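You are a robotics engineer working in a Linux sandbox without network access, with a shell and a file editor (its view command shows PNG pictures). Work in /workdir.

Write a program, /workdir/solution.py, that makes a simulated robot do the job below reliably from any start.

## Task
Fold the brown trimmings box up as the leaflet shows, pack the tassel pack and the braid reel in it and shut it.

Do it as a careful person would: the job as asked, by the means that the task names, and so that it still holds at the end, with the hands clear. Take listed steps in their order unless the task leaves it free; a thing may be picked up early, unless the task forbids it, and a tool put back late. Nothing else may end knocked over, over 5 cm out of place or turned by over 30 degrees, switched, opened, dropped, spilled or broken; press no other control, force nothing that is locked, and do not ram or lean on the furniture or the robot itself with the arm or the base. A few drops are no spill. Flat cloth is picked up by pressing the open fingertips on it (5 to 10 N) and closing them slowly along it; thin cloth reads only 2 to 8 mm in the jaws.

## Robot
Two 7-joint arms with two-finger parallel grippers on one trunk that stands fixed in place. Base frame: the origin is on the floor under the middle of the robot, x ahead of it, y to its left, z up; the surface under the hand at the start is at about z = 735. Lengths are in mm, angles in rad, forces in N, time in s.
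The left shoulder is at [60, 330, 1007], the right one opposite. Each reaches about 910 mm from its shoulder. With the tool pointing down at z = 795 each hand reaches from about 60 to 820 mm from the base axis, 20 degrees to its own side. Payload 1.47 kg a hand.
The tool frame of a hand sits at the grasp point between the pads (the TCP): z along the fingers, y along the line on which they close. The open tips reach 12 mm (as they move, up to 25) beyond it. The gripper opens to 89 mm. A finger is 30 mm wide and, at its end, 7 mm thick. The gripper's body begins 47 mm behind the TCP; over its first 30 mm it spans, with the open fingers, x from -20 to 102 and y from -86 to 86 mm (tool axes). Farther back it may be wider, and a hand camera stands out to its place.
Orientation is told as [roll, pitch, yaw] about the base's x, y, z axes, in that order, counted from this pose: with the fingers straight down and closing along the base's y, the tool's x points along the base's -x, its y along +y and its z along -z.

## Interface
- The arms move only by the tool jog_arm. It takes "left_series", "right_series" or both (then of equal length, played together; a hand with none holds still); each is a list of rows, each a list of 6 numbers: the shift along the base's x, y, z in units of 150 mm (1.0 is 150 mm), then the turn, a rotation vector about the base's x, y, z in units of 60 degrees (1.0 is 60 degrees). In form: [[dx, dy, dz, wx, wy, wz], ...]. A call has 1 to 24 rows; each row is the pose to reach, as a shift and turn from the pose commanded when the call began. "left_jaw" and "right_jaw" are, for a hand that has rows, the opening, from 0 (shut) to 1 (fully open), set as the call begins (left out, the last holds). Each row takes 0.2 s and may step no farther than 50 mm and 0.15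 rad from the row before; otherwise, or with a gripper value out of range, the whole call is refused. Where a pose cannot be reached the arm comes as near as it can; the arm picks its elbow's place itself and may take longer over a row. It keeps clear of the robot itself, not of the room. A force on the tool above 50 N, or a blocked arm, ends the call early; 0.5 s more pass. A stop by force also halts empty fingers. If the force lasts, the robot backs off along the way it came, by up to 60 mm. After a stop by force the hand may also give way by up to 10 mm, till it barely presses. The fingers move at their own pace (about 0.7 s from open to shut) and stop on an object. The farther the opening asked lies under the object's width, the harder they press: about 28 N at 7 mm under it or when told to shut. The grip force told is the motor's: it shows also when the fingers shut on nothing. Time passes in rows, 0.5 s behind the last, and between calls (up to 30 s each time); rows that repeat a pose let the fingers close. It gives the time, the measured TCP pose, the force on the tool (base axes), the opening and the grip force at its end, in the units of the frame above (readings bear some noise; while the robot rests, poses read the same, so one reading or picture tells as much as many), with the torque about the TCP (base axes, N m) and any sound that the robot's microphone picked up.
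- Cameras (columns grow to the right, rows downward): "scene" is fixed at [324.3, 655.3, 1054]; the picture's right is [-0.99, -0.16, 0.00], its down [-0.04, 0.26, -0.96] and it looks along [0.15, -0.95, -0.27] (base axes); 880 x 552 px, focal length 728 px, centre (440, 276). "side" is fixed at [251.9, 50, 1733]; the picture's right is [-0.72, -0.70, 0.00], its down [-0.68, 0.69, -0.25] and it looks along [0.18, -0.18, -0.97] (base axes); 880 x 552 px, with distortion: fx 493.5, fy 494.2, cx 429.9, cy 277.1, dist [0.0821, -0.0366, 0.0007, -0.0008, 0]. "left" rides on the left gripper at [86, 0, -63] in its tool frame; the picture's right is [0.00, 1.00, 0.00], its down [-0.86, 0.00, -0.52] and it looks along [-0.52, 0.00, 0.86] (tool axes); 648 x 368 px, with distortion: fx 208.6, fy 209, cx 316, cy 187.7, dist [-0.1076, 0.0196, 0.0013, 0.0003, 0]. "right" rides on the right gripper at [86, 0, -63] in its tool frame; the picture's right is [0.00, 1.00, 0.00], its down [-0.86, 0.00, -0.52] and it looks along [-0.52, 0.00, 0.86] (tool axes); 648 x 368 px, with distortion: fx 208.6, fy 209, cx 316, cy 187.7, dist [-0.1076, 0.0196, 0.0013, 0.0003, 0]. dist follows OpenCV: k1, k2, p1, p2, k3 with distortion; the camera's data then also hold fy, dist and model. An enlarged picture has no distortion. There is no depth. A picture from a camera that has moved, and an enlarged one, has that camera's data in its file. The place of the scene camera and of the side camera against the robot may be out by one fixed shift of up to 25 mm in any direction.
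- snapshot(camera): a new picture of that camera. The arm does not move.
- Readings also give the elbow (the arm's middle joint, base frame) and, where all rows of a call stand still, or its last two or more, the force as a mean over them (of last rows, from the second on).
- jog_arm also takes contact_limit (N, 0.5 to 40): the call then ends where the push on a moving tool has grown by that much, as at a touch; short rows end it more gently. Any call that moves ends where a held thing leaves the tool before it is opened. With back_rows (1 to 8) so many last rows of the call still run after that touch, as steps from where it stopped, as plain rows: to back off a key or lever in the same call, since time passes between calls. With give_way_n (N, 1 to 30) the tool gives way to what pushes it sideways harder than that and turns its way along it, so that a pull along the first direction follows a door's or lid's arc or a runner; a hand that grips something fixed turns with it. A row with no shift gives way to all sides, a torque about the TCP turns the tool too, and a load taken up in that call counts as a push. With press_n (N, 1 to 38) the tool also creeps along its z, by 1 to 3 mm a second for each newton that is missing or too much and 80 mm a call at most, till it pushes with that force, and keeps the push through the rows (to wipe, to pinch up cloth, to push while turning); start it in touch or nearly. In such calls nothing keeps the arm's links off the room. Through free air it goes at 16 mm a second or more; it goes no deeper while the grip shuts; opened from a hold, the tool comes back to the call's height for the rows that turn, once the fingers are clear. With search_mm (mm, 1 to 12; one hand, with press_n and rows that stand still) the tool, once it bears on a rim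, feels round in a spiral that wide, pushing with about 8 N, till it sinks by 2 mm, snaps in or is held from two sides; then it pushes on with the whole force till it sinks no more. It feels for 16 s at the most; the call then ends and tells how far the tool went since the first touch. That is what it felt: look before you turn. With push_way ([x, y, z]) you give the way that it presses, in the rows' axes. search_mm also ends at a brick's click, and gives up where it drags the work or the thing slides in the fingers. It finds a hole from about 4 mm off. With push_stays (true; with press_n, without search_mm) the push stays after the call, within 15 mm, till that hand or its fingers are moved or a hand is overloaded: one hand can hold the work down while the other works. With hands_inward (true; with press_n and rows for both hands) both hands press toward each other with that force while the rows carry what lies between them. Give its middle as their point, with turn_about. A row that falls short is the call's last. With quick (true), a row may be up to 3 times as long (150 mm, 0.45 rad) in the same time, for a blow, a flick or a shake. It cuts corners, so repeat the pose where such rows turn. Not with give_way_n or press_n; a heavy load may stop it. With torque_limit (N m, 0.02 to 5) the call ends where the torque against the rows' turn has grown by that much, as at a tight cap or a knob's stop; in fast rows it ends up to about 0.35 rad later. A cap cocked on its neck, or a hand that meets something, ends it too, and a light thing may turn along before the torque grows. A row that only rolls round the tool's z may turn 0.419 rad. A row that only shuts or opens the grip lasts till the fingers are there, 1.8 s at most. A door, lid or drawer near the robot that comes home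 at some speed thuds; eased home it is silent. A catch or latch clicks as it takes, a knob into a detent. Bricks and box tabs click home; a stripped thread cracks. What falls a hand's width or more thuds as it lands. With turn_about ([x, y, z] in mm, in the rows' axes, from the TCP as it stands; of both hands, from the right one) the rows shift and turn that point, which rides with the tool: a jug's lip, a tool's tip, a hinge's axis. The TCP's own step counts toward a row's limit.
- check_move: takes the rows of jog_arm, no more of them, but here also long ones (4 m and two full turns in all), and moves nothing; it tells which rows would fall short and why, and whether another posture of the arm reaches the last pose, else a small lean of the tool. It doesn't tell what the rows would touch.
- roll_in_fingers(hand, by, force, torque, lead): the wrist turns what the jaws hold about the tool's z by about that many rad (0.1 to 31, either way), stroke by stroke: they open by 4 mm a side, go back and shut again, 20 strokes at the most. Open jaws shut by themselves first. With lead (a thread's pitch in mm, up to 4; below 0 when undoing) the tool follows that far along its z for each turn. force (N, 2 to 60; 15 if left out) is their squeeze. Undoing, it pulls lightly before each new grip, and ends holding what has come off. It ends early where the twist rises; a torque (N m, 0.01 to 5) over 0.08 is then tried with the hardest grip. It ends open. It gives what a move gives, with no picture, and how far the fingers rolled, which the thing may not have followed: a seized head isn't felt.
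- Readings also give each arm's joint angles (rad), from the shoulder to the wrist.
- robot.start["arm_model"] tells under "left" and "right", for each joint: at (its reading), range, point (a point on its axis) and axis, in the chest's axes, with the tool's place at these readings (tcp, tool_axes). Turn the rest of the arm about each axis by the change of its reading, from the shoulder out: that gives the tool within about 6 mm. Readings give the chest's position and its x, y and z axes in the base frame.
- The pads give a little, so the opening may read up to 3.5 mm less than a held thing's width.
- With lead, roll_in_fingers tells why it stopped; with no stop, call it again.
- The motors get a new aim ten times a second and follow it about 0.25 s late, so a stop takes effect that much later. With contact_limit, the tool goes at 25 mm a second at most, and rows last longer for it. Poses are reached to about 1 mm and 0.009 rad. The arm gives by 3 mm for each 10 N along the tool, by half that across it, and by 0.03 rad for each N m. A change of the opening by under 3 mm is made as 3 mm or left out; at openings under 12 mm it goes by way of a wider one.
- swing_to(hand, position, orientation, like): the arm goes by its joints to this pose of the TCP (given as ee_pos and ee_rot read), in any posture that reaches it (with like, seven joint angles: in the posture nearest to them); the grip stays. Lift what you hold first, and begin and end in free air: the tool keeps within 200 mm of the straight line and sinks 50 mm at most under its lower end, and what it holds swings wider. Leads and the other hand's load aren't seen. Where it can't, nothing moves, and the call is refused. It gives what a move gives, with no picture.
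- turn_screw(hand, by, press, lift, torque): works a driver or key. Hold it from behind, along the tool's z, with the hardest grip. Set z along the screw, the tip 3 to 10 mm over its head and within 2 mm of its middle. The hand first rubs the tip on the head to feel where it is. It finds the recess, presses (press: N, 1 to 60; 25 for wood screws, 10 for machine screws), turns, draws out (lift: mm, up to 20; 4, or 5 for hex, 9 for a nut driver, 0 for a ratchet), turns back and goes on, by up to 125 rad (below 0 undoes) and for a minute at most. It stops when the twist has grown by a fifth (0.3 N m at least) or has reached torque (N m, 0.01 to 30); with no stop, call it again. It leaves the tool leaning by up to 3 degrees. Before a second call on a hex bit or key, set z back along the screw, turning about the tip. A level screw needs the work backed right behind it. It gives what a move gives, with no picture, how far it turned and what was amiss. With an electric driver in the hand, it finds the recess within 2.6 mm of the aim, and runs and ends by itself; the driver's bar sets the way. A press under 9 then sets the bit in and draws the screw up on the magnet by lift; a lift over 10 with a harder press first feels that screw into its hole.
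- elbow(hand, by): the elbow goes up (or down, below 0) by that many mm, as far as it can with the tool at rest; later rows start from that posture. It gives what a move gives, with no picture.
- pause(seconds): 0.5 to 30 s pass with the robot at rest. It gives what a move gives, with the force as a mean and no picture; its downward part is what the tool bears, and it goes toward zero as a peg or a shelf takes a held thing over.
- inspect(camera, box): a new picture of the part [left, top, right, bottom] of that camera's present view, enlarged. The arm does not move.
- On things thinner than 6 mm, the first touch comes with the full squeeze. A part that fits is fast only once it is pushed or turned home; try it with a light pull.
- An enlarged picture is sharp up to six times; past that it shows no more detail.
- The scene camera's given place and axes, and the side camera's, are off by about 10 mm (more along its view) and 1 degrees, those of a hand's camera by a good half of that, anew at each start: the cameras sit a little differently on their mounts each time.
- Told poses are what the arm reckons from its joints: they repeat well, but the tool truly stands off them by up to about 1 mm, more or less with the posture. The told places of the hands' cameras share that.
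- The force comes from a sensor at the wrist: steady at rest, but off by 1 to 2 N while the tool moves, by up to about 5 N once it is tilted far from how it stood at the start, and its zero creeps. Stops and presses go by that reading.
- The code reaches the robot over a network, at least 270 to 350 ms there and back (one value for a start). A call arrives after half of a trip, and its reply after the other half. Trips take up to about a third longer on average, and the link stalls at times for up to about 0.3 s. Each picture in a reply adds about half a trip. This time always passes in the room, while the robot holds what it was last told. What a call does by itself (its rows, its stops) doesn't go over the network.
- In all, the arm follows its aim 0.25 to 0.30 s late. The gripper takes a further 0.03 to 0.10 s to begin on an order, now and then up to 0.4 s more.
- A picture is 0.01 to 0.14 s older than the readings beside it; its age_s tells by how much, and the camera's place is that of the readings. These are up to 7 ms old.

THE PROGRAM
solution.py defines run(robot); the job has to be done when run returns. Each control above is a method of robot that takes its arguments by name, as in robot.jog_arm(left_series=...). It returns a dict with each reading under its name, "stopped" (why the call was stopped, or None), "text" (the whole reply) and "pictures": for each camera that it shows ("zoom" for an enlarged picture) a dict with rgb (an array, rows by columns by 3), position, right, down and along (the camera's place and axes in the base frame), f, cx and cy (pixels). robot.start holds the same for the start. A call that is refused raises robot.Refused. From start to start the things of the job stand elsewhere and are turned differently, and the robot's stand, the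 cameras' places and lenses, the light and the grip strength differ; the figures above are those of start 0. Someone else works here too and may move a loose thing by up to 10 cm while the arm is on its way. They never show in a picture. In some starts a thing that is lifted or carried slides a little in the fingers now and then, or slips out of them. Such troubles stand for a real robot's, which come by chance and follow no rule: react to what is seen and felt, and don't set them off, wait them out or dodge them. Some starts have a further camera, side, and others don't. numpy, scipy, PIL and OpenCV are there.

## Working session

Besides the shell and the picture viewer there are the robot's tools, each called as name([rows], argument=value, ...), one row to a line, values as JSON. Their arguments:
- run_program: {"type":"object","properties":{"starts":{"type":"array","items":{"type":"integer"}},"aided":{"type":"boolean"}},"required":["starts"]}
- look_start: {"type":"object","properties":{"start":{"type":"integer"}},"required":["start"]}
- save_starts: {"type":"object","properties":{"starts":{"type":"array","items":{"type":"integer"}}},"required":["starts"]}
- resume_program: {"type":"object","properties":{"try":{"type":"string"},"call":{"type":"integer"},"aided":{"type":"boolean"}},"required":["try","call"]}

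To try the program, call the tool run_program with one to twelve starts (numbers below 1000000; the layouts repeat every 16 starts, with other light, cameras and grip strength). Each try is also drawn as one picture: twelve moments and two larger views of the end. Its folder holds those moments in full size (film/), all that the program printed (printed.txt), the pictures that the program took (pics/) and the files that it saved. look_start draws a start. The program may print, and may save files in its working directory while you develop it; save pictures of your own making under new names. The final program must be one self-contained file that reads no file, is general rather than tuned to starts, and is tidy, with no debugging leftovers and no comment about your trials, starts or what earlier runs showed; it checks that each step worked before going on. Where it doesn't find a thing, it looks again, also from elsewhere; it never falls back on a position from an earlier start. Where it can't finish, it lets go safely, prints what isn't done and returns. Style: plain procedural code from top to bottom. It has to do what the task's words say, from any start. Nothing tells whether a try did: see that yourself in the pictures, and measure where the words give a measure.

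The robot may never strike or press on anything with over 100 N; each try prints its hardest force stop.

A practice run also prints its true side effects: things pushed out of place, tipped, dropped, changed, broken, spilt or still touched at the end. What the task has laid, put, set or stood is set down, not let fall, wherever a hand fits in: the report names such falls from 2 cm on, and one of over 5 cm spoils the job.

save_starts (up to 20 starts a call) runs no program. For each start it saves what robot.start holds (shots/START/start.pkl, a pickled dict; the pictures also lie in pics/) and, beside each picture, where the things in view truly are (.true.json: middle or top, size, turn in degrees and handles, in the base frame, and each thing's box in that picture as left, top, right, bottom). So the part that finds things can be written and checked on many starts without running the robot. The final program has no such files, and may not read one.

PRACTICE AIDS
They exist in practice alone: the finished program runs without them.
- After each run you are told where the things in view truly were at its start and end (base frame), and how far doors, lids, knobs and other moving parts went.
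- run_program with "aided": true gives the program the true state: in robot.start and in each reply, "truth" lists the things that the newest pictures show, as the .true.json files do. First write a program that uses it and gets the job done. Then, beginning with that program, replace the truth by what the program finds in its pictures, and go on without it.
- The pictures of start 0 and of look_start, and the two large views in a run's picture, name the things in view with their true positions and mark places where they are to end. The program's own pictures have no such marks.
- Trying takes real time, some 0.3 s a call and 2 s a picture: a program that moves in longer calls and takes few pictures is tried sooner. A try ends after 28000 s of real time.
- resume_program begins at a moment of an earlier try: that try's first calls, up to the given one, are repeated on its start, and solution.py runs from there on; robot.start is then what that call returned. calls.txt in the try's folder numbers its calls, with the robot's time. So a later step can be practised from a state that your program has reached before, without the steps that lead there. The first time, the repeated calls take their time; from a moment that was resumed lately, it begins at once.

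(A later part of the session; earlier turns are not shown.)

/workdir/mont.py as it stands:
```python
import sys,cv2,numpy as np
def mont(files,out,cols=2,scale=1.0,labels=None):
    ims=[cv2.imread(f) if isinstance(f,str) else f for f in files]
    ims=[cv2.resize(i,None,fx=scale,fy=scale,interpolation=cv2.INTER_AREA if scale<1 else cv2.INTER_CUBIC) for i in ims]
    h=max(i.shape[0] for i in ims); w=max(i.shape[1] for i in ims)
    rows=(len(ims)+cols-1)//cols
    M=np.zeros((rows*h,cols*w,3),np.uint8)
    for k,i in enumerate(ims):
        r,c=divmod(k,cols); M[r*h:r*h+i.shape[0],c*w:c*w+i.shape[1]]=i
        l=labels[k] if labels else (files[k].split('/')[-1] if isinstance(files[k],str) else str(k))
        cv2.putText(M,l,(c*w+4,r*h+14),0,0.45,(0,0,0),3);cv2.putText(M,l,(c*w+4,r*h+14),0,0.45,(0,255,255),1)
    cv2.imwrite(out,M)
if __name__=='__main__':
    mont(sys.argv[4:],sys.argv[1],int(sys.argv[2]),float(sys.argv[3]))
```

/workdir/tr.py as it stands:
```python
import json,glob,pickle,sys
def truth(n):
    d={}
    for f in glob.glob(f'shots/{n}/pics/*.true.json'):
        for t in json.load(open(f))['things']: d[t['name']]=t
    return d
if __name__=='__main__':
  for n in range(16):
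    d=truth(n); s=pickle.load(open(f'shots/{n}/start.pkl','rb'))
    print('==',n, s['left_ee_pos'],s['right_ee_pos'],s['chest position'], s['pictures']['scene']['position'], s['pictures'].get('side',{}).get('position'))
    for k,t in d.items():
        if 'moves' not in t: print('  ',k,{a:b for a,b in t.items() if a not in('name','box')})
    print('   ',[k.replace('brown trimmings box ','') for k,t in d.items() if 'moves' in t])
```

View /workdir/v/a.png

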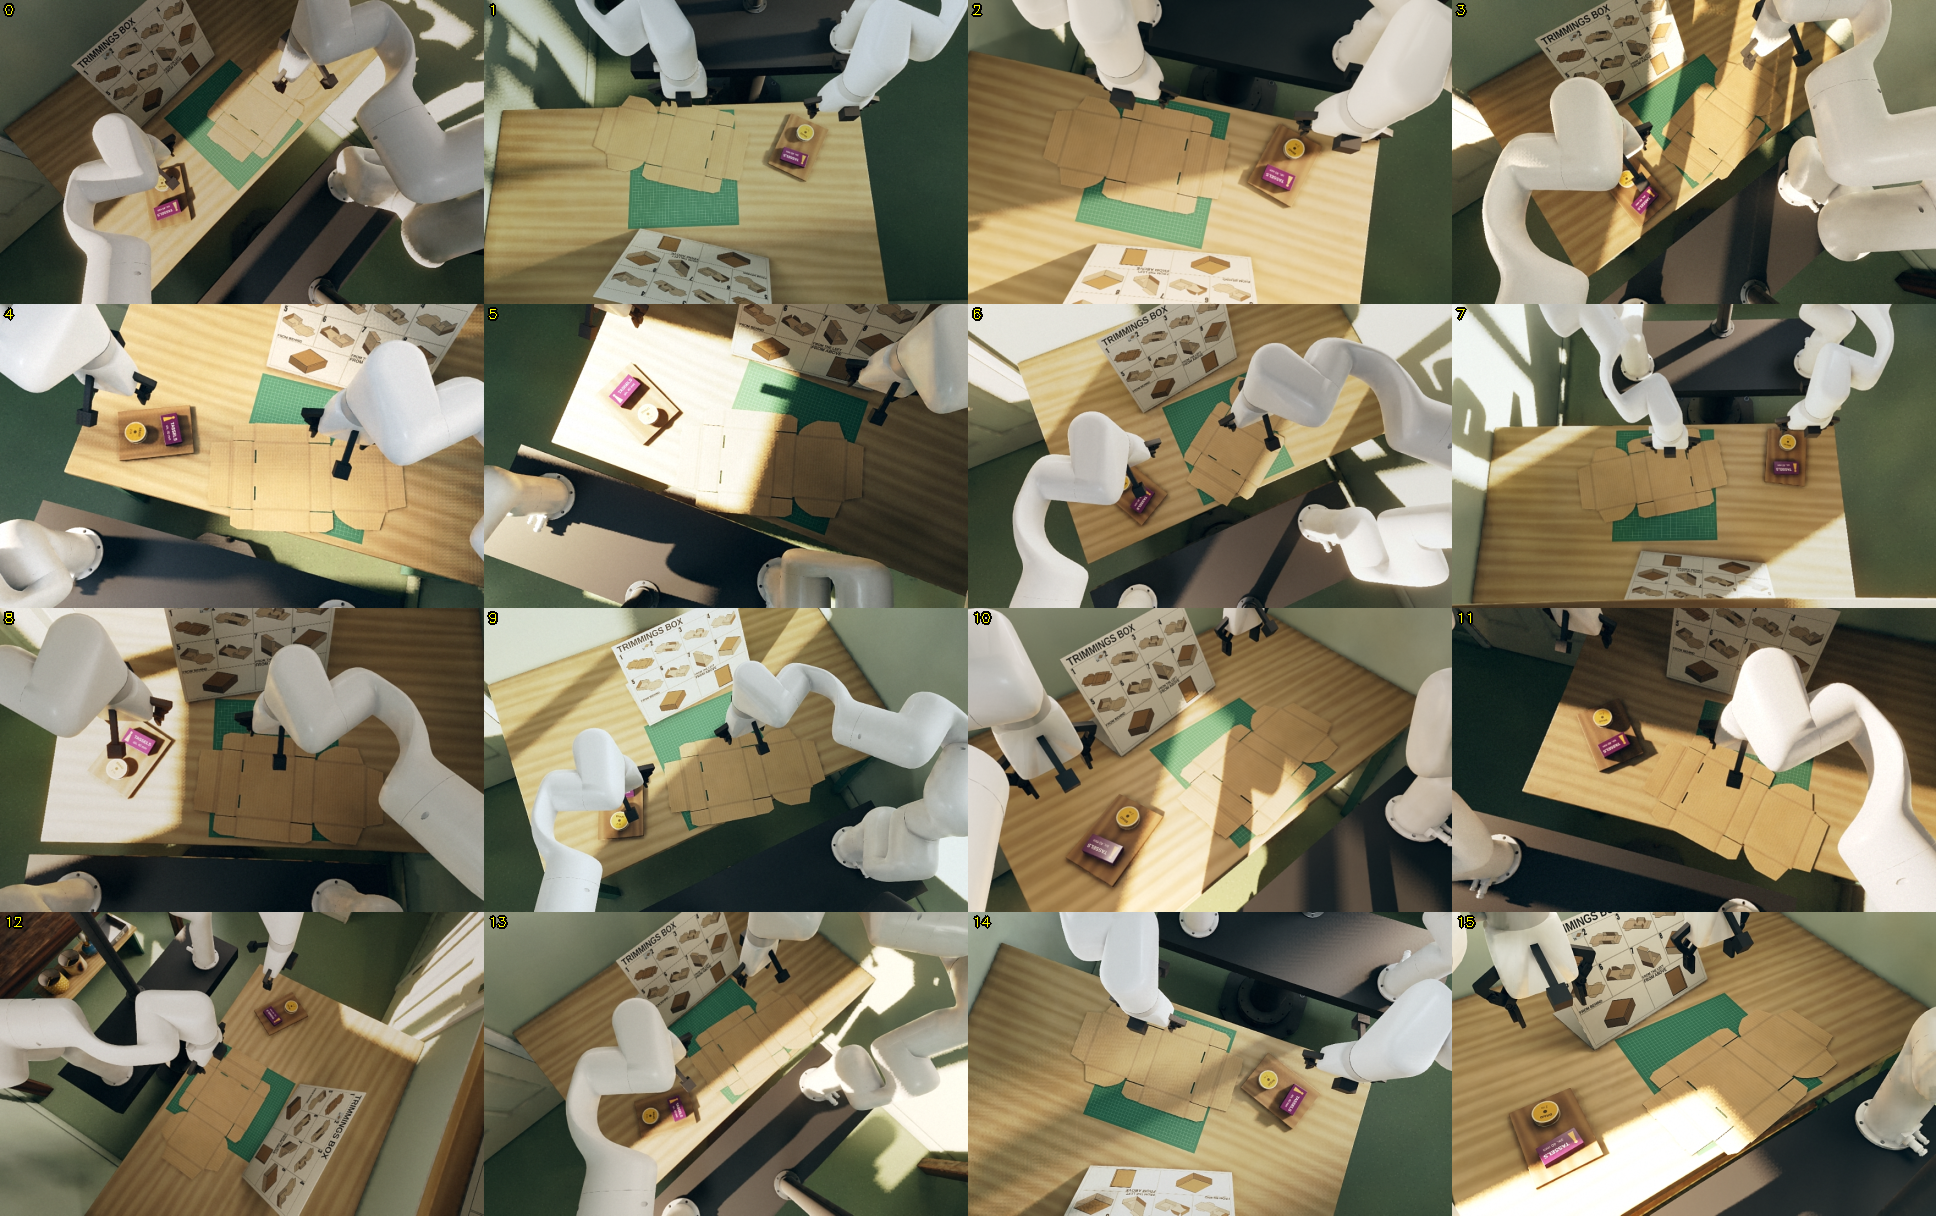

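View /workdir/v/b.png

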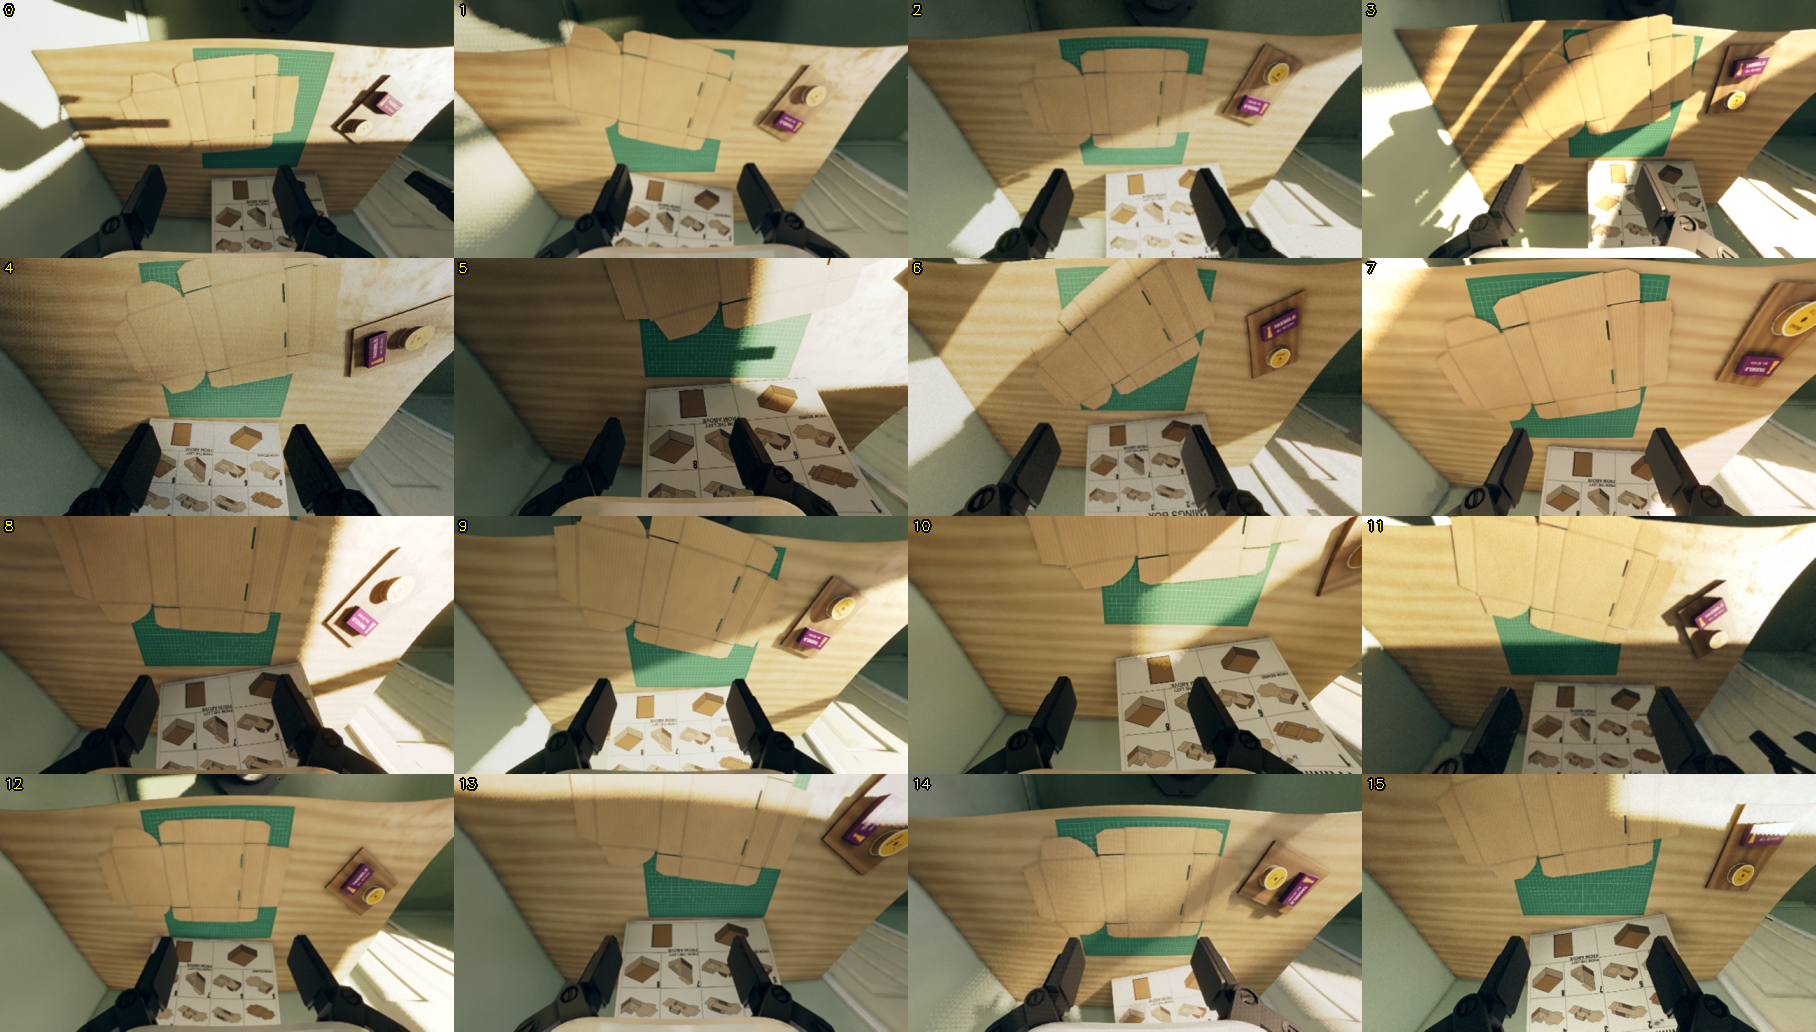

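```bash
cd /workdir; cat > solution.py <<'E'
import numpy as np, json
def run(robot):
    print(json.dumps(robot.start.get('truth')))
    r=robot.inspect(camera='side',box=[220,0,500,215])
    for b in ([230,40,370,130],[340,0,480,95],[250,90,390,180],[360,50,500,140]):
        r=robot.inspect(camera='side',box=b)
    r=robot.jog_arm(right_series=[[0,-i*0.3,0.0,0,0,0] for i in range(1,11)])
    print(r['text']); print(r.keys(), r['pictures'].keys())
    print(json.dumps(r.get('truth')))
    r=robot.inspect(camera='side',box=[320,200,640,420])
    print({k:v for k,v in r['pictures']['zoom'].items() if k!='rgb'}, r['pictures']['zoom']['rgb'].shape)
    print(json.dumps(r.get('truth')))
    print([a for a in dir(robot) if not a.startswith('_')])
E
```

```text
(no output)
```

run_program(starts=[9], aided=true)

```text
start 9: the program ran to its end; ended at 6 s after 7 calls; force stops 0; side effects: none; picture: runs/002_start9/film.png
truly, at the start (base frame, mm): brown trimmings box middle [430.0, -73.0, 736.0], turned 166.0 degrees; tassel pack middle [522.0, 256.0, 752.0], turned -104.0 degrees; brown trimmings box inside top [429.0, -75.0, 738.0], turned 166.0 degrees; braid reel middle [432.0, 288.0, 752.0], turned -120.0 degrees; brown trimmings box back wall middle [404.0, -174.0, 736.0], turned to -0.0 degrees (shut 90.0, open 0.0); brown trimmings box left back ear middle [520.0, -201.0, 736.0], turned to 0.0 degrees (shut 90.0, open 0.0); brown trimmings box left side middle [545.0, -102.0, 736.0], turned to -0.0 degrees (shut 90.0, open 0.0); brown trimmings box lid middle [381.0, -270.0, 736.0], turned to -0.0 degrees (shut 90.0, open 0.0); brown trimmings box right back ear middle [289.0, -144.0, 736.0], turned to 0.0 degrees (shut 90.0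, open 0.0); brown trimmings box right side middle [314.0, -44.0, 736.0], turned to -0.0 degrees (shut 90.0, open 0.0); trimmings board middle [479.0, 271.0, 739.0], turned -110.0 degrees; brown trimmings box front wall middle [455.0, 28.0, 736.0], turned to -0.0 degrees (shut 90.0, open 0.0); brown trimmings box left lid wing middle [485.0, -300.0, 736.0], turned to 0.0 degrees (shut 90.0, open 0.0); brown trimmings box left front ear middle [570.0, -2.0, 736.0], turned to -0.0 degrees (shut 90.0, open 0.0); brown trimmings box wall top middle [462.0, 58.0, 736.0], turned to -0.0 degrees (shut 90.0, open 0.0); brown trimmings box inner wall middle [469.0, 88.0, 736.0], turned to -0.0 degrees (shut 90.0, open 0.0)
truly, at the end (base frame, mm): brown trimmings box middle [430.0, -73.0, 736.0], turned 166.0 degrees; tassel pack middle [522.0, 256.0, 752.0], turned -104.0 degrees; brown trimmings box inside top [429.0, -75.0, 738.0], turned 166.0 degrees; braid reel middle [432.0, 288.0, 752.0], turned -120.0 degrees; trimmings board middle [479.0, 271.0, 739.0], turned -110.0 degrees; brown trimmings box inner wall middle [469.0, 88.0, 736.0], turned to -0.0 degrees (shut 90.0, open 0.0); brown trimmings box wall top middle [462.0, 58.0, 736.0], turned to -0.0 degrees (shut 90.0, open 0.0); brown trimmings box right front ear middle [339.0, 55.0, 736.0], turned to -0.0 degrees (shut 90.0, open 0.0); brown trimmings box front wall middle [455.0, 28.0, 736.0], turned to -0.0 degrees (shut 90.0, open 0.0); brown trimmings box lid flap middle [358.0, -362.0, 736.0], turned to 0.0 degrees (shut 90.0, open 0.0); brown trimmings box left lid wing middle [485.0, -300.0, 736.0], turned to 0.0 degrees (shut 90.0, open 0.0); brown trimmings box left front ear middle [570.0, -2.0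, 736.0], turned to -0.0 degrees (shut 90.0, open 0.0); brown trimmings box right side middle [314.0, -44.0, 736.0], turned to -0.0 degrees (shut 90.0, open 0.0); brown trimmings box lid middle [381.0, -270.0, 736.0], turned to -0.0 degrees (shut 90.0, open 0.0)
truly, parts that move: brown trimmings box back wall turns from 90 (shut) to 0 (open) degrees: -0 at the start, -0 to -0 on the way, -0 at the end; brown trimmings box left back ear turns from 90 (shut) to 0 (open) degrees: 0 at the start, 0 to 0 on the way, 0 at the end; brown trimmings box left side turns from 90 (shut) to 0 (open) degrees: -0 at the start, -0 to -0 on the way, -0 at the end; brown trimmings box lid turns from 90 (shut) to 0 (open) degrees: -0 at the start, -0 to -0 on the way, -0 at the end; brown trimmings box right back ear turns from 90 (shut) to 0 (open) degrees: 0 at the start, 0 to 0 on the way, 0 at the end; brown trimmings box right side turns from 90 (shut) to 0 (open) degrees: -0 at the start, -0 to -0 on the way, -0 at the end; brown trimmings box front wall turns from 90 (shut) to 0 (open) degrees: -0 at the start, -0 to -0 on the way, -0 at the end; brown trimmings box left lid wing turns from 90 (shut) to 0 (open) degrees: 0 at the start, 0 to 0 on the way, 0 at the end
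": [735.0, 738.0]}, {"name": "tassel pack", "centre": [522.0, 256.0, 752.0], "size": [85.0, 45.0, 16.0], "yaw": -104.0, "tilt": 0, "foot_top_z": [744.0, 760.0]}, {"name": "brown trimmings box inside", "top": [429.0, -75.0, 738.0], "size": [156.0, 116.0], "yaw": 166.0}, {"name": "braid reel", "centre": [432.0, 288.0, 752.0], "size": [56.0, 56.0, 17.0], "yaw": -120.0, "tilt": 0, "foot_top_z": [744.0, 761.0]}, {"name": "trimmings board", "centre": [479.0, 271.0, 739.0], "size": [140.0, 200.0, 9.0], "yaw": -110.0, "tilt": 0, "foot_top_z": [735.0, 744.0]}, {"name": "brown trimmings box inner wall", "centre": [469.0, 88.0, 736.0], "handles": [[474.0, 106.0, 736.0]], "moves": "turns", "axis": [0.97, -0.24, 0.0], "pivot": [463.0, 61.0, 736.0], "now": -0.0, "shut_open": [90.0, 0.0]}, {"name": "brown trimmings box wall top", "centre": [462.0, 58.0, 736.0], "moves": "turns", "axis": [0.97, -0.24, 0.0], "pivot": [461.0, 55.0, 736.0], "now": -0.0, "shut_open": [90.0, 0.0]}, {"name": "brown trimmings box right front ear", "centre": [339.0, 55.0, 736.0], "handles": [[348.0, 76.0, 736.0]], "moves": "turns", "axis": [0.97, -0.24, 0.0], "pivot": [331.0, 27.0, 736.0], "now": -0.0, "shut_open": [90.0, 0.0]}, {"name": "brown trimmings box front wall", "centre": [455.0, 28.0, 736.0], "moves": "turns", "axis": [0.97, -0.24, 0.0], "pivot": [448.0, 1.0, 736.0], "now": -0.0, "shut_open": [90.0, 0.0]}, {"name": "brown trimmings box lid flap", "centre": [358.0, -362.0, 736.0], "handles": [[354.0, -378.0, 736.0]], "moves": "turns", "axis": [-0.97, 0.24, 0.0], "pivot": [364.0, -340.0, 736.0], "now": 0.0, "shut_open": [90.0, 0.0]}, {"name": "brown trimmings box left lid wing", "centre": [485.0, -300.0, 736.0], "handles": [[499.0, -317.0, 736.0]], "moves": "turns", "axis": [-0.24, -0.97, 0.0], "pivot":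 [465.0, -291.0, 736.0], "now": 0.0, "shut_open": [90.0, 0.0]}, {"name": "brown trimmings box left front ear", "centre": [570.0, -2.0, 736.0], "handles": [[565.0, 22.0, 736.0]], "moves": "turns", "axis": [0.97, -0.24, 0.0], "pivot": [563.0, -31.0, 736.0], "now": -0.0, "shut_open": [90.0, 0.0]}, {"name": "brown trimmings box right side", "centre": [314.0, -44.0, 736.0], "moves": "turns", "axis": [0.24, 0.97, 0.0], "pivot": [341.0, -51.0, 736.0], "now": -0.0, "shut_open": [90.0, 0.0]}, {"name": "brown trimmings box lid", "centre": [381.0, -270.0, 736.0], "moves": "turns", "axis": [-0.97, 0.24, 0.0], "pivot": [398.0, -201.0, 736.0], "now": -0.0, "shut_open": [90.0, 0.0]}]
['Refused', 'start']
```

```bash
cd /workdir; ls runs/002_start9 runs/002_start9/*/; cat runs/002_start9/calls.txt; cut -c1-600 runs/002_start9/printed.txt
```

```text
runs/002_start9:
calls.txt
film
film.png
pics
printed.txt
solution.py

runs/002_start9/film/:
00_0s.png
01_0s.png
02_0s.png
03_5s.png
04_5s.png
05_5s.png
06_5s.png
07_5s.png
08_5s.png
09_6s.png
10_6s.png
11_6s.png

runs/002_start9/pics/:
000_left.json
000_left.png
000_right.json
000_right.png
000_scene.json
000_scene.png
000_side.json
000_side.png
001_zoom.json
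001_zoom.png
002_zoom.json
002_zoom.png
003_zoom.json
003_zoom.png
004_zoom.json
004_zoom.png
005_zoom.json
005_zoom.png
008_zoom.json
008_zoom.png
1 0.2 s inspect
2 0.7 s inspect
3 1.1 s inspect
4 1.6 s inspect
5 2.1 s inspect
6 5.4 s jog_arm
7 5.7 s inspect
[{"name": "brown trimmings box", "centre": [430.0, -73.0, 736.0], "size": [183.0, 153.0, 3.0], "yaw": 166.0, "tilt": 0, "foot_top_z": [735.0, 738.0]}, {"name": "tassel pack", "centre": [522.0, 256.0, 752.0], "size": [85.0, 45.0, 16.0], "yaw": -104.0, "tilt": 0, "foot_top_z": [744.0, 760.0]}, {"name": "brown trimmings box inside", "top": [429.0, -75.0, 738.0], "size": [156.0, 116.0], "yaw": 166.0}, {"name": "braid reel", "centre": [432.0, 288.0, 752.0], "size": [56.0, 56.0, 17.0], "yaw": -120.0, "tilt": 0, "foot_top_z": [744.0, 761.0]}, {"name": "brown trimmings box back wall", "centre": [404.0
time: 5.4
left_ee_pos: [413.1, 208.3, 1044.0]
left_ee_rot: [0.0, 0.002, 0.0]
left_wrist_force: [-0.1, 0.1, -0.4]
left_wrist_torque: [-0.02, 0.0, 0.0]
left_gripper_width: 89.0
left_grip_force: 0.1
left_joint angles: [0.663, -0.374, -0.278, 2.175, -0.103, 1.33, -2.714]
left_elbow: [20.9, 378.0, 1297.9]
right_ee_pos: [442.1, -581.3, 1009.0]
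right_ee_rot: [0.0, 0.001, 0.0]
right_wrist_force: [0.2, 0.2, 0.0]
right_wrist_torque: [-0.03, 0.02, 0.0]
right_gripper_width: 89.0
right_grip_force: 0.1
right_joint angles: [1.178, -0.909, -1.26, 1.923, -0.85, 1.588, -3.07]
right_elbow: [22.0, -554.3, 1199.0]
right joints allow a turn about the tool's z of: [6.283, -0.175]
the right forearm leant on something, up to 25 N
chest position: [0.1, 0.1, 1007.1]
chest axes: [[1.0, 0.0, -0.0001], [0.0, 1.0, -0.0002], [0.0001, 0.0002, 1.0]]
stops so far: 1
stopped in row 10 (right hand): the arm was blocked (forearm on something outside); the commanded pose is now the measured one
dict_keys(['stopped', 'text', 'time', 'left_ee_pos', 'left_ee_rot', 'left_wrist_force', 'left_wrist_torque', 'left_gripper_width', 'left_grip_force', 'left_joint angles', 'left_elbow', 'right_ee_pos', 'right_ee_rot', 'right_wrist_force', 'right_wrist_torque', 'right_gripper_width', 'right_grip_force', 'right_joint angles', 'right_elbow', "right joints allow a turn about the tool's z of", 'the right forearm leant on something, up to 25 N', 'chest position', 'chest axes', 'stops so far', 'stopped in row 10 (right hand)', 'truth', 'pictures']) dict_keys([])
[{"name": "brown trimmings box", "centre": [430.0, -73.0, 736.0], "size": [183.0, 153.0, 3.0], "yaw": 166.0, "tilt": 0, "foot_top_z": [735.0, 738.0]}, {"name": "tassel pack", "centre": [522.0, 256.0, 752.0], "size": [85.0, 45.0, 16.0], "yaw": -104.0, "tilt": 0, "foot_top_z": [744.0, 760.0]}, {"name": "brown trimmings box inside", "top": [429.0, -75.0, 738.0], "size": [156.0, 116.0], "yaw": 166.0}, {"name": "braid reel", "centre": [432.0, 288.0, 752.0], "size": [56.0, 56.0, 17.0], "yaw": -120.0, "tilt": 0, "foot_top_z": [744.0, 761.0]}, {"name": "trimmings board", "centre": [479.0, 271.0, 739.0
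{'position': array([  41.2,  123.8, 2006.9]), 'right': array([-0.4218, -0.9067,  0.    ]), 'down': array([-0.8479,  0.3944, -0.3542]), 'along': array([ 0.3211, -0.1494, -0.9352]), 'f': 1815.6, 'cx': 315.7, 'cy': 192.5, 'age_s': 0.089} (548, 880, 3)
[{"name": "brown trimmings box", "centre": [430.0, -73.0, 736.0], "size": [183.0, 153.0, 3.0], "yaw": 166.0, "tilt": 0, "foot_top_z": [735.0, 738.0]}, {"name": "tassel pack", "centre": [522.0, 256.0, 752.0], "size": [85.0, 45.0, 16.0], "yaw": -104.0, "tilt": 0, "foot_top_z": [744.0, 760.0]}, {"name": "brown trimmings box inside", "top": [429.0, -75.0, 738.0], "size": [156.0, 116.0], "yaw": 166.0}, {"name": "braid reel", "centre": [432.0, 288.0, 752.0], "size": [56.0, 56.0, 17.0], "yaw": -120.0, "tilt": 0, "foot_top_z": [744.0, 761.0]}, {"name": "trimmings board", "centre": [479.0, 271.0, 739.0
['Refused', 'start']
```

View /workdir/runs/002_start9/film.png

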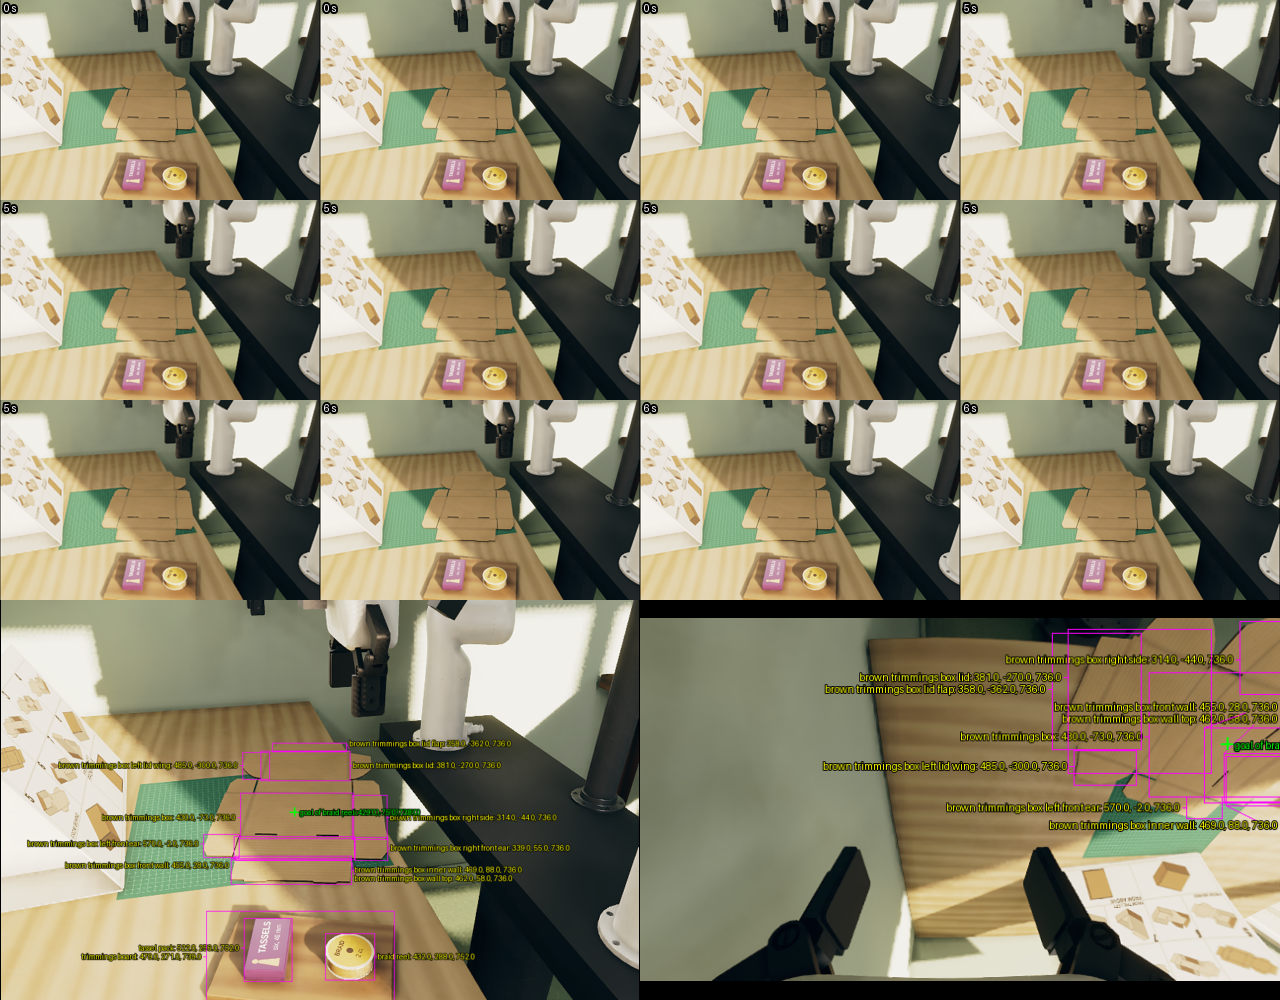

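View /workdir/runs/002_start9/pics/001_zoom.png

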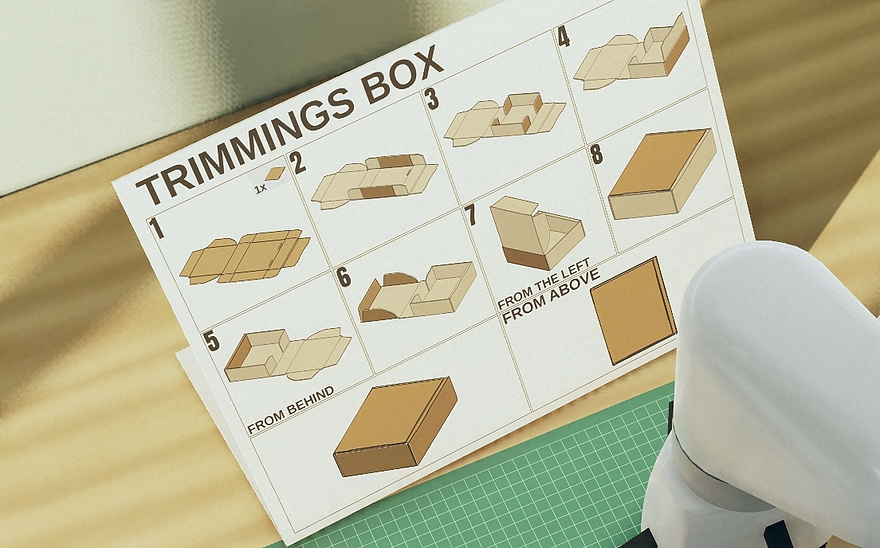

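View /workdir/runs/002_start9/pics/008_zoom.png

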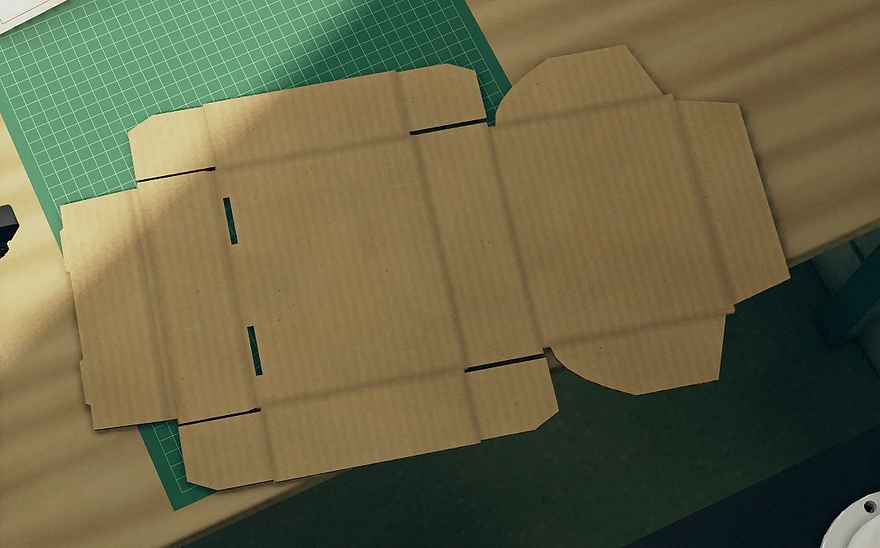

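```bash
cd /workdir; python3 mont.py v/a.png 2 1 runs/002_start9/pics/00[2-5]_zoom.png
```

```text
(no output)
```

View /workdir/v/a.png

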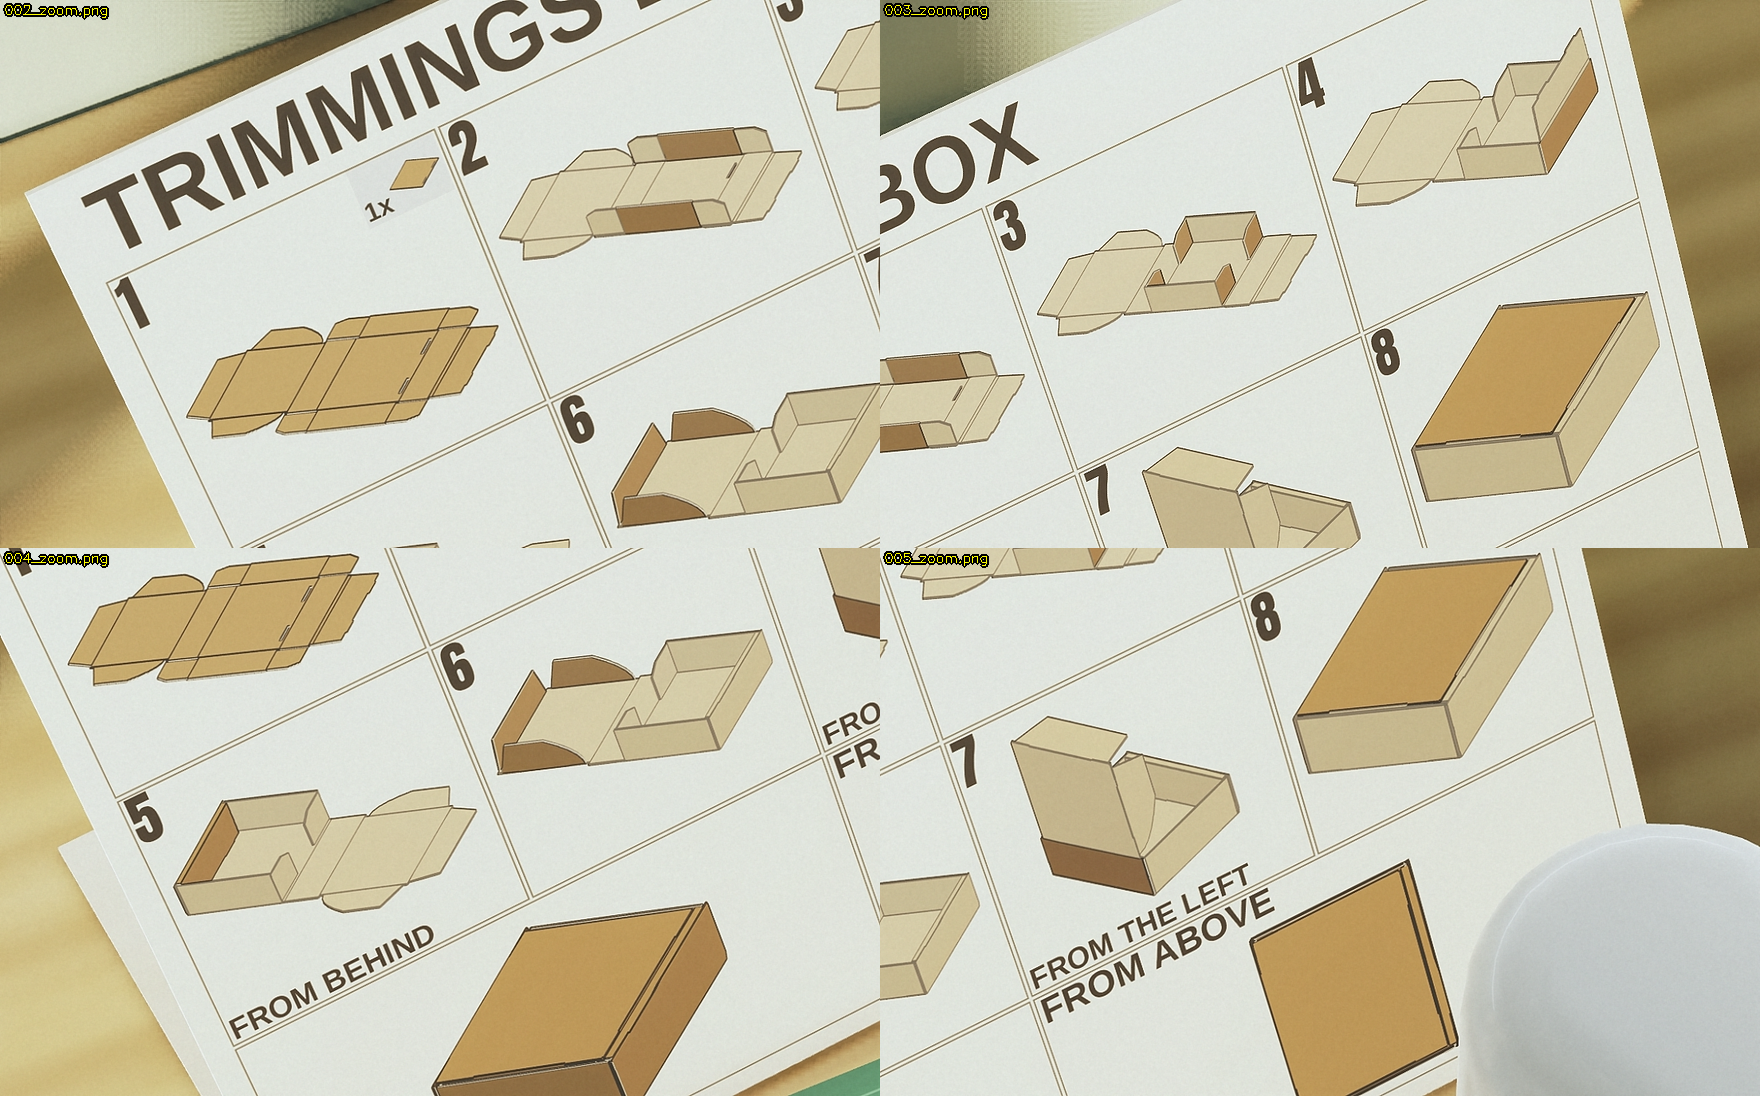

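```bash
cd /workdir; cat > geo.py <<'E'
from tr import truth
import numpy as np, pickle
from scipy.optimize import least_squares
obs=[]
for n in range(16):
    for k,t in truth(n).items():
        if not k.startswith('brown'): continue
        k=k.replace('brown trimmings box','').strip() or 'base'
        for f in('centre','pivot','top'):
            if f in t: obs.append((n,k+'.'+f,t[f][:2]))
        if 'handles' in t: obs.append((n,k+'.handle',t['handles'][0][:2]))
keys=sorted({o[1] for o in obs})
x0=[]
for n in range(16):
    b=truth(n)['brown trimmings box']; x0+=b['centre'][:2]+[np.radians((b['yaw'])%360-180)]
x0=np.array(x0+[0.]*2*len(keys))
def res(x):
    P=x[:48].reshape(16,3);L=x[48:].reshape(-1,2);r=[]
    for n,k,p in obs:
        c,s=np.cos(P[n,2]),np.sin(P[n,2]);l=L[keys.index(k)]
        r+=[P[n,0]+c*l[0]-s*l[1]-p[0],P[n,1]+s*l[0]+c*l[1]-p[1]]
    r+=list(100*L[keys.index('base.centre')])
    for k in keys:
        if 'left' not in k and 'right' not in k: r.append(100*L[keys.index(k)][0])
        if 'left' in k:
            a=L[keys.index(k)];b=L[keys.index(k.replace('left','right'))]; r+=[100*(a[0]+b[0]),100*(a[1]-b[1])]
    return r
s=least_squares(res,x0)
for k,l in zip(keys,s.x[48:].reshape(-1,2)):
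    if 'right' not in k: print(k,l.round(2))
P=s.x[:48].reshape(16,3);print(np.c_[P[:,:2],np.degrees(P[:,2])].round(2))
pickle.dump((P,dict(zip(keys,s.x[48:].reshape(-1,2).round(2).tolist()))),open('geo.pkl','wb'))
E
python3 geo.py
```

```text
back wall.centre [   0.   -104.15]
back wall.pivot [  0.   -76.64]
base.centre [ 0. -0.]
front wall.centre [  0.   104.41]
front wall.pivot [ 0.   76.74]
inner wall.centre [  0.   165.59]
inner wall.handle [  0.   184.77]
inner wall.pivot [  0.   138.39]
inside.top [ 0.   -1.54]
left back ear.centre [ 118.9  -102.55]
left back ear.handle [ 111.33 -125.17]
left back ear.pivot [119.84 -73.13]
left front ear.centre [119.07 102.52]
left front ear.handle [110.82 125.26]
left front ear.pivot [119.82  73.29]
left lid wing.centre [ 108.1  -206.56]
left lid wing.handle [ 126.23 -219.66]
left lid wing.pivot [  86.98 -203.2 ]
left side.centre [ 1.1919e+02 -1.0000e-02]
left side.pivot [9.152e+01 6.000e-02]
lid flap.centre [   0.   -297.43]
lid flap.handle [   0.   -313.15]
lid flap.pivot [   0.   -274.83]
lid.centre [   0.   -203.16]
lid.pivot [   0.   -131.56]
wall top.centre [  0.   135.31]
wall top.pivot [  0.   131.69]
[[ 4.8335e+02 -3.1183e+02  5.8300e+00]
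 [ 4.4262e+02 -2.5346e+02 -1.3780e+01]
 [ 4.8899e+02 -1.7142e+02  4.9000e-01]
 [ 3.9499e+02 -2.3898e+02  1.4470e+01]
 [ 3.8561e+02 -1.1707e+02  1.3240e+01]
 [ 3.3356e+02 -1.3883e+02  1.5090e+01]
 [ 4.1007e+02 -1.7966e+02  3.4310e+01]
 [ 4.7447e+02 -2.0784e+02  1.0520e+01]
 [ 3.6010e+02 -1.4833e+02 -3.9800e+00]
 [ 4.2921e+02 -7.3030e+01 -1.3990e+01]
 [ 4.1644e+02 -1.1184e+02  8.2200e+00]
 [ 3.7616e+02 -1.9145e+02 -1.3260e+01]
 [ 4.9067e+02 -1.8559e+02 -1.4600e+00]
 [ 3.5174e+02 -2.2462e+02 -7.1800e+00]
 [ 5.3177e+02 -2.3706e+02  8.2000e-01]
 [ 3.3682e+02 -1.1002e+02  8.3600e+00]]
```

```bash
cd /workdir; cat > lib.py <<'E'
import numpy as np, json, time, cv2, pickle
from scipy.spatial.transform import Rotation as Rot
R0=np.diag([-1.,1,-1])
S={}
def rv(v): return Rot.from_rotvec(v).as_matrix()
def rx(d): return rv([np.radians(d),0,0])
def ry(d): return rv([0,np.radians(d),0])
def rz(d): return rv([0,0,np.radians(d)])
def A(*x): return np.array(x,float)
def meas(h,r=None):
    r=r or S['r']
    return np.array(r[h+'_ee_pos'],float),Rot.from_euler('xyz',r[h+'_ee_rot']).as_matrix()@R0
def tip_len(w): return -29.9+np.sqrt(55**2-(w/2-9)**2)
def init(robot):
    S['robot']=robot;S['r']=robot.start;S['cmd']={h:meas(h) for h in('left','right')}
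    S['w']={h:robot.start[h+'_gripper_width'] for h in('left','right')}
    S['truth']={};S['t0']=time.time();note(robot.start)
def note(r):
    for t in r.get('truth') or []: S['truth'][t['name'].replace('brown trimmings box','').strip() or 'base']=t
LOC={'back wall':(0,-76.64),'front wall':(0,76.7),'left side':(91.5,0),'right side':(-91.5,0)}
FLAT={'inner wall':(0,138.4),'wall top':(0,131.7),'lid':(0,-131.6),'lid flap':(0,-274.8),'left lid wing':(87,-203.2),'right lid wing':(-87,-203.2),'left back ear':(119.8,-73.2),'left front ear':(119.8,73.2),'right back ear':(-119.8,-73.2),'right front ear':(-119.8,73.2)}
def true_frame(flat=False):
    T=S['truth'];L=dict(LOC);
    if flat: L.update(FLAT)
    a=[(0,0)]+[L[k] for k in L if k in T];b=[T['base']['centre'][:2]]+[T[k]['pivot'][:2] for k in L if k in T]
    a=np.array(a);b=np.array(b);a0=a-a.mean(0);b0=b-b.mean(0)
    th=np.arctan2((a0[:,0]*b0[:,1]-a0[:,1]*b0[:,0]).sum(),(a0*b0).sum());R=rz(np.degrees(th))
    o=b.mean(0)-R[:2,:2]@a.mean(0)
    return o[0],o[1],np.degrees(th)
def set_frame(x,y,yaw,z=735.): S['O']=A(x,y,z);S['B']=rz(yaw)
def P(p,R=np.eye(3),at=None,w=0):
    """pose with tool point `at` (x,y, z beyond the tip) at box point p; R = turn from the straight-down pose, box axes"""
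    Rw=S['B']@R@R0; a=A(0,0,tip_len(w))+(0 if at is None else np.array(at,float))
    return S['O']+S['B']@np.array(p,float)-Rw@a,Rw
def tip(h):
    p,R=meas(h);return S['B'].T@(p+R[:,2]*tip_len(S['r'][h+'_gripper_width'])-S['O'])
def F(h): return S['B'].T@np.array(S['r'][h+'_wrist_force'])
KNOWN=('time','left_','right_','chest','left joints allow','right joints allow','stops so far')
def show(tag,hs=('left','right')):
    r=S['r'];s=f"[{S.get('n',0)}] {r['time']:.0f}s {tag}:"
    for h in hs: s+=f" {h[0].upper()} {tip(h).round(1).tolist()} F{F(h).round(1).tolist()} w{r[h+'_gripper_width']}"
    ex=[l for l in r['text'].split('\n') if not l.startswith(KNOWN)]
    print(s,' | '.join(ex))
def call(name,**k):
    r=getattr(S['robot'],name)(**k);S['n']=S.get('n',0)+1;note(r)
    if 'left_ee_pos' in r: S['r']=r
    return r
def move(left=None,right=None,step=40,turn=0.14,lw=None,rw=None,hold=0,tag='',**opt):
    W={h:(w if isinstance(w,list) else [w]) for h,w in(('left',left),('right',right)) if w is not None}
    for h,w in(('left',lw),('right',rw)):
        if w is not None:
            S['w'][h]=w
            if h not in W: W[h]=[S['cmd'][h]]
    n=max(len(w) for w in W.values());rows={h:[] for h in W}
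    for h in W: W[h]=[S['cmd'][h]]+W[h]+[W[h][-1]]*(n-len(W[h]))
    for i in range(n):
        d={h:(W[h][i+1][0]-W[h][i][0],Rot.from_matrix(W[h][i+1][1]@W[h][i][1].T).as_rotvec()) for h in W}
        m=int(np.ceil(max(max(np.linalg.norm(a)/step,np.linalg.norm(b)/turn,1e-6) for a,b in d.values())))
        for h in W: rows[h]+=[(W[h][i][0]+d[h][0]*j/m,rv(d[h][1]*j/m)@W[h][i][1]) for j in range(1,m+1)]
    for h in W: rows[h]+=[rows[h][-1]]*hold
    N=len(rows[h])
    for a in range(0,N,24):
        k=dict(opt)
        for h in W:
            p,R=S['cmd'][h]
            k[h+'_series']=[list((q-p)/150)+list(Rot.from_matrix(Q@R.T).as_rotvec()/np.radians(60)) for q,Q in rows[h][a:a+24]]
            if a==0 and {'left':lw,'right':rw}[h] is not None: k[h+'_jaw']=float(np.clip(S['w'][h]/89,0,1))
        r=call('jog_arm',**k)
        for h in W: S['cmd'][h]=meas(h) if r['stopped'] else rows[h][a:a+24][-1]
        show(tag,list(W))
        if r['stopped']: break
    return r
def swing(h,pose,like=None):
    e=Rot.from_matrix(pose[1]@R0.T).as_euler('xyz');k={'like':list(map(float,like))} if like is not None else {}
    r=call('swing_to',hand=h,position=list(map(float,pose[0])),orientation=list(map(float,e)),**k)
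    S['cmd'][h]=meas(h) if r['stopped'] else pose;show('swing',[h]);return r
def angles(r=None):
    T={t['name'].replace('brown trimmings box','').strip() or 'base':t for t in (r.get('truth') or [])}
    s=' '.join(f"{k}={t['now']}" for k,t in sorted(T.items()) if 'now' in t and abs(t['now'])>0.5)
    if 'base' in T: s+=f" base={T['base']['centre']} {T['base']['yaw']} tilt {T['base']['tilt']}"
    print('     ',s)
def zoom(p=(0,0,30),cam='scene',half=200,name=None):
    c=S.setdefault('cams',{}).get(cam)
    if c is None or cam in('left','right'):
        c=S['robot'].start['pictures'].get(cam) if cam not in('left','right') else None
        if c is None: c=call('snapshot',camera=cam)['pictures'][cam]
        S['cams'][cam]=c
    d=S['O']+S['B']@np.array(p,float)-c['position'];z=d@c['along'];H,Wd=c['rgb'].shape[:2]
    x=c['cx']+c['f']*(d@c['right'])/z;y=c['cy']+c['f']*(d@c['down'])/z;a=min(half*c['f']/z,Wd/2);b=a*H/Wd
    x=np.clip(x,a,Wd-a);y=np.clip(y,b,H-b)
    r=call('inspect',camera=cam,box=[int(x-a),int(y-b),int(x+a),int(y+b)])
    cv2.imwrite(f"z{S['n']:03d}_{name or cam}.jpg",r['pictures']['zoom']['rgb'][...,::-1]);angles(r);return r
E
cat > e1.py <<'E'
def run(robot):
    init(robot);set_frame(488.99,-171.42,0.49)
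    move(left=P((0,330,250)),right=P((0,-380,250)))
    r=zoom((0,-60,0),'side',300);pickle.dump(r['pictures']['zoom'],open('blank.pkl','wb'))
    move(left=P((0,170,120),rz(90)))
    r=zoom((0,170,220),'scene',220);pickle.dump((r['pictures']['zoom'],meas('left')),open('g1.pkl','wb'))
    move(lw=0,rw=0,hold=4)
    r=zoom((0,170,220),'scene',220);pickle.dump((r['pictures']['zoom'],meas('left')),open('g2.pkl','wb'))
    move(left=P((0,170,120)))
    r=zoom((0,170,220),'scene',220);pickle.dump((r['pictures']['zoom'],meas('left')),open('g3.pkl','wb'))
    move(right=[P((0,-200,60)),P((0,-200,12))],left=[P((160,20,100)),P((160,20,10))])
    move(right=P((0,-200,-5)),step=2,contact_limit=4,tag='touch')
    move(right=S['cmd']['right'],hold=5,press_n=15,push_stays=True,tag='press')
    move(left=P((160,20,-5)),step=1,contact_limit=3,tag='touch')
    z0=tip('left')[2]+0.3*F('left')[2]*0
    move(left=P((160,20,z0+0.7)),hold=2)
    move(left=P((170,20,z0+0.7)),hold=2)
    print(time.time()-S['t0'])
    zoom((100,20,30),'scene',120)
E
cat lib.py e1.py > solution.py
```

```text
(no output)
```

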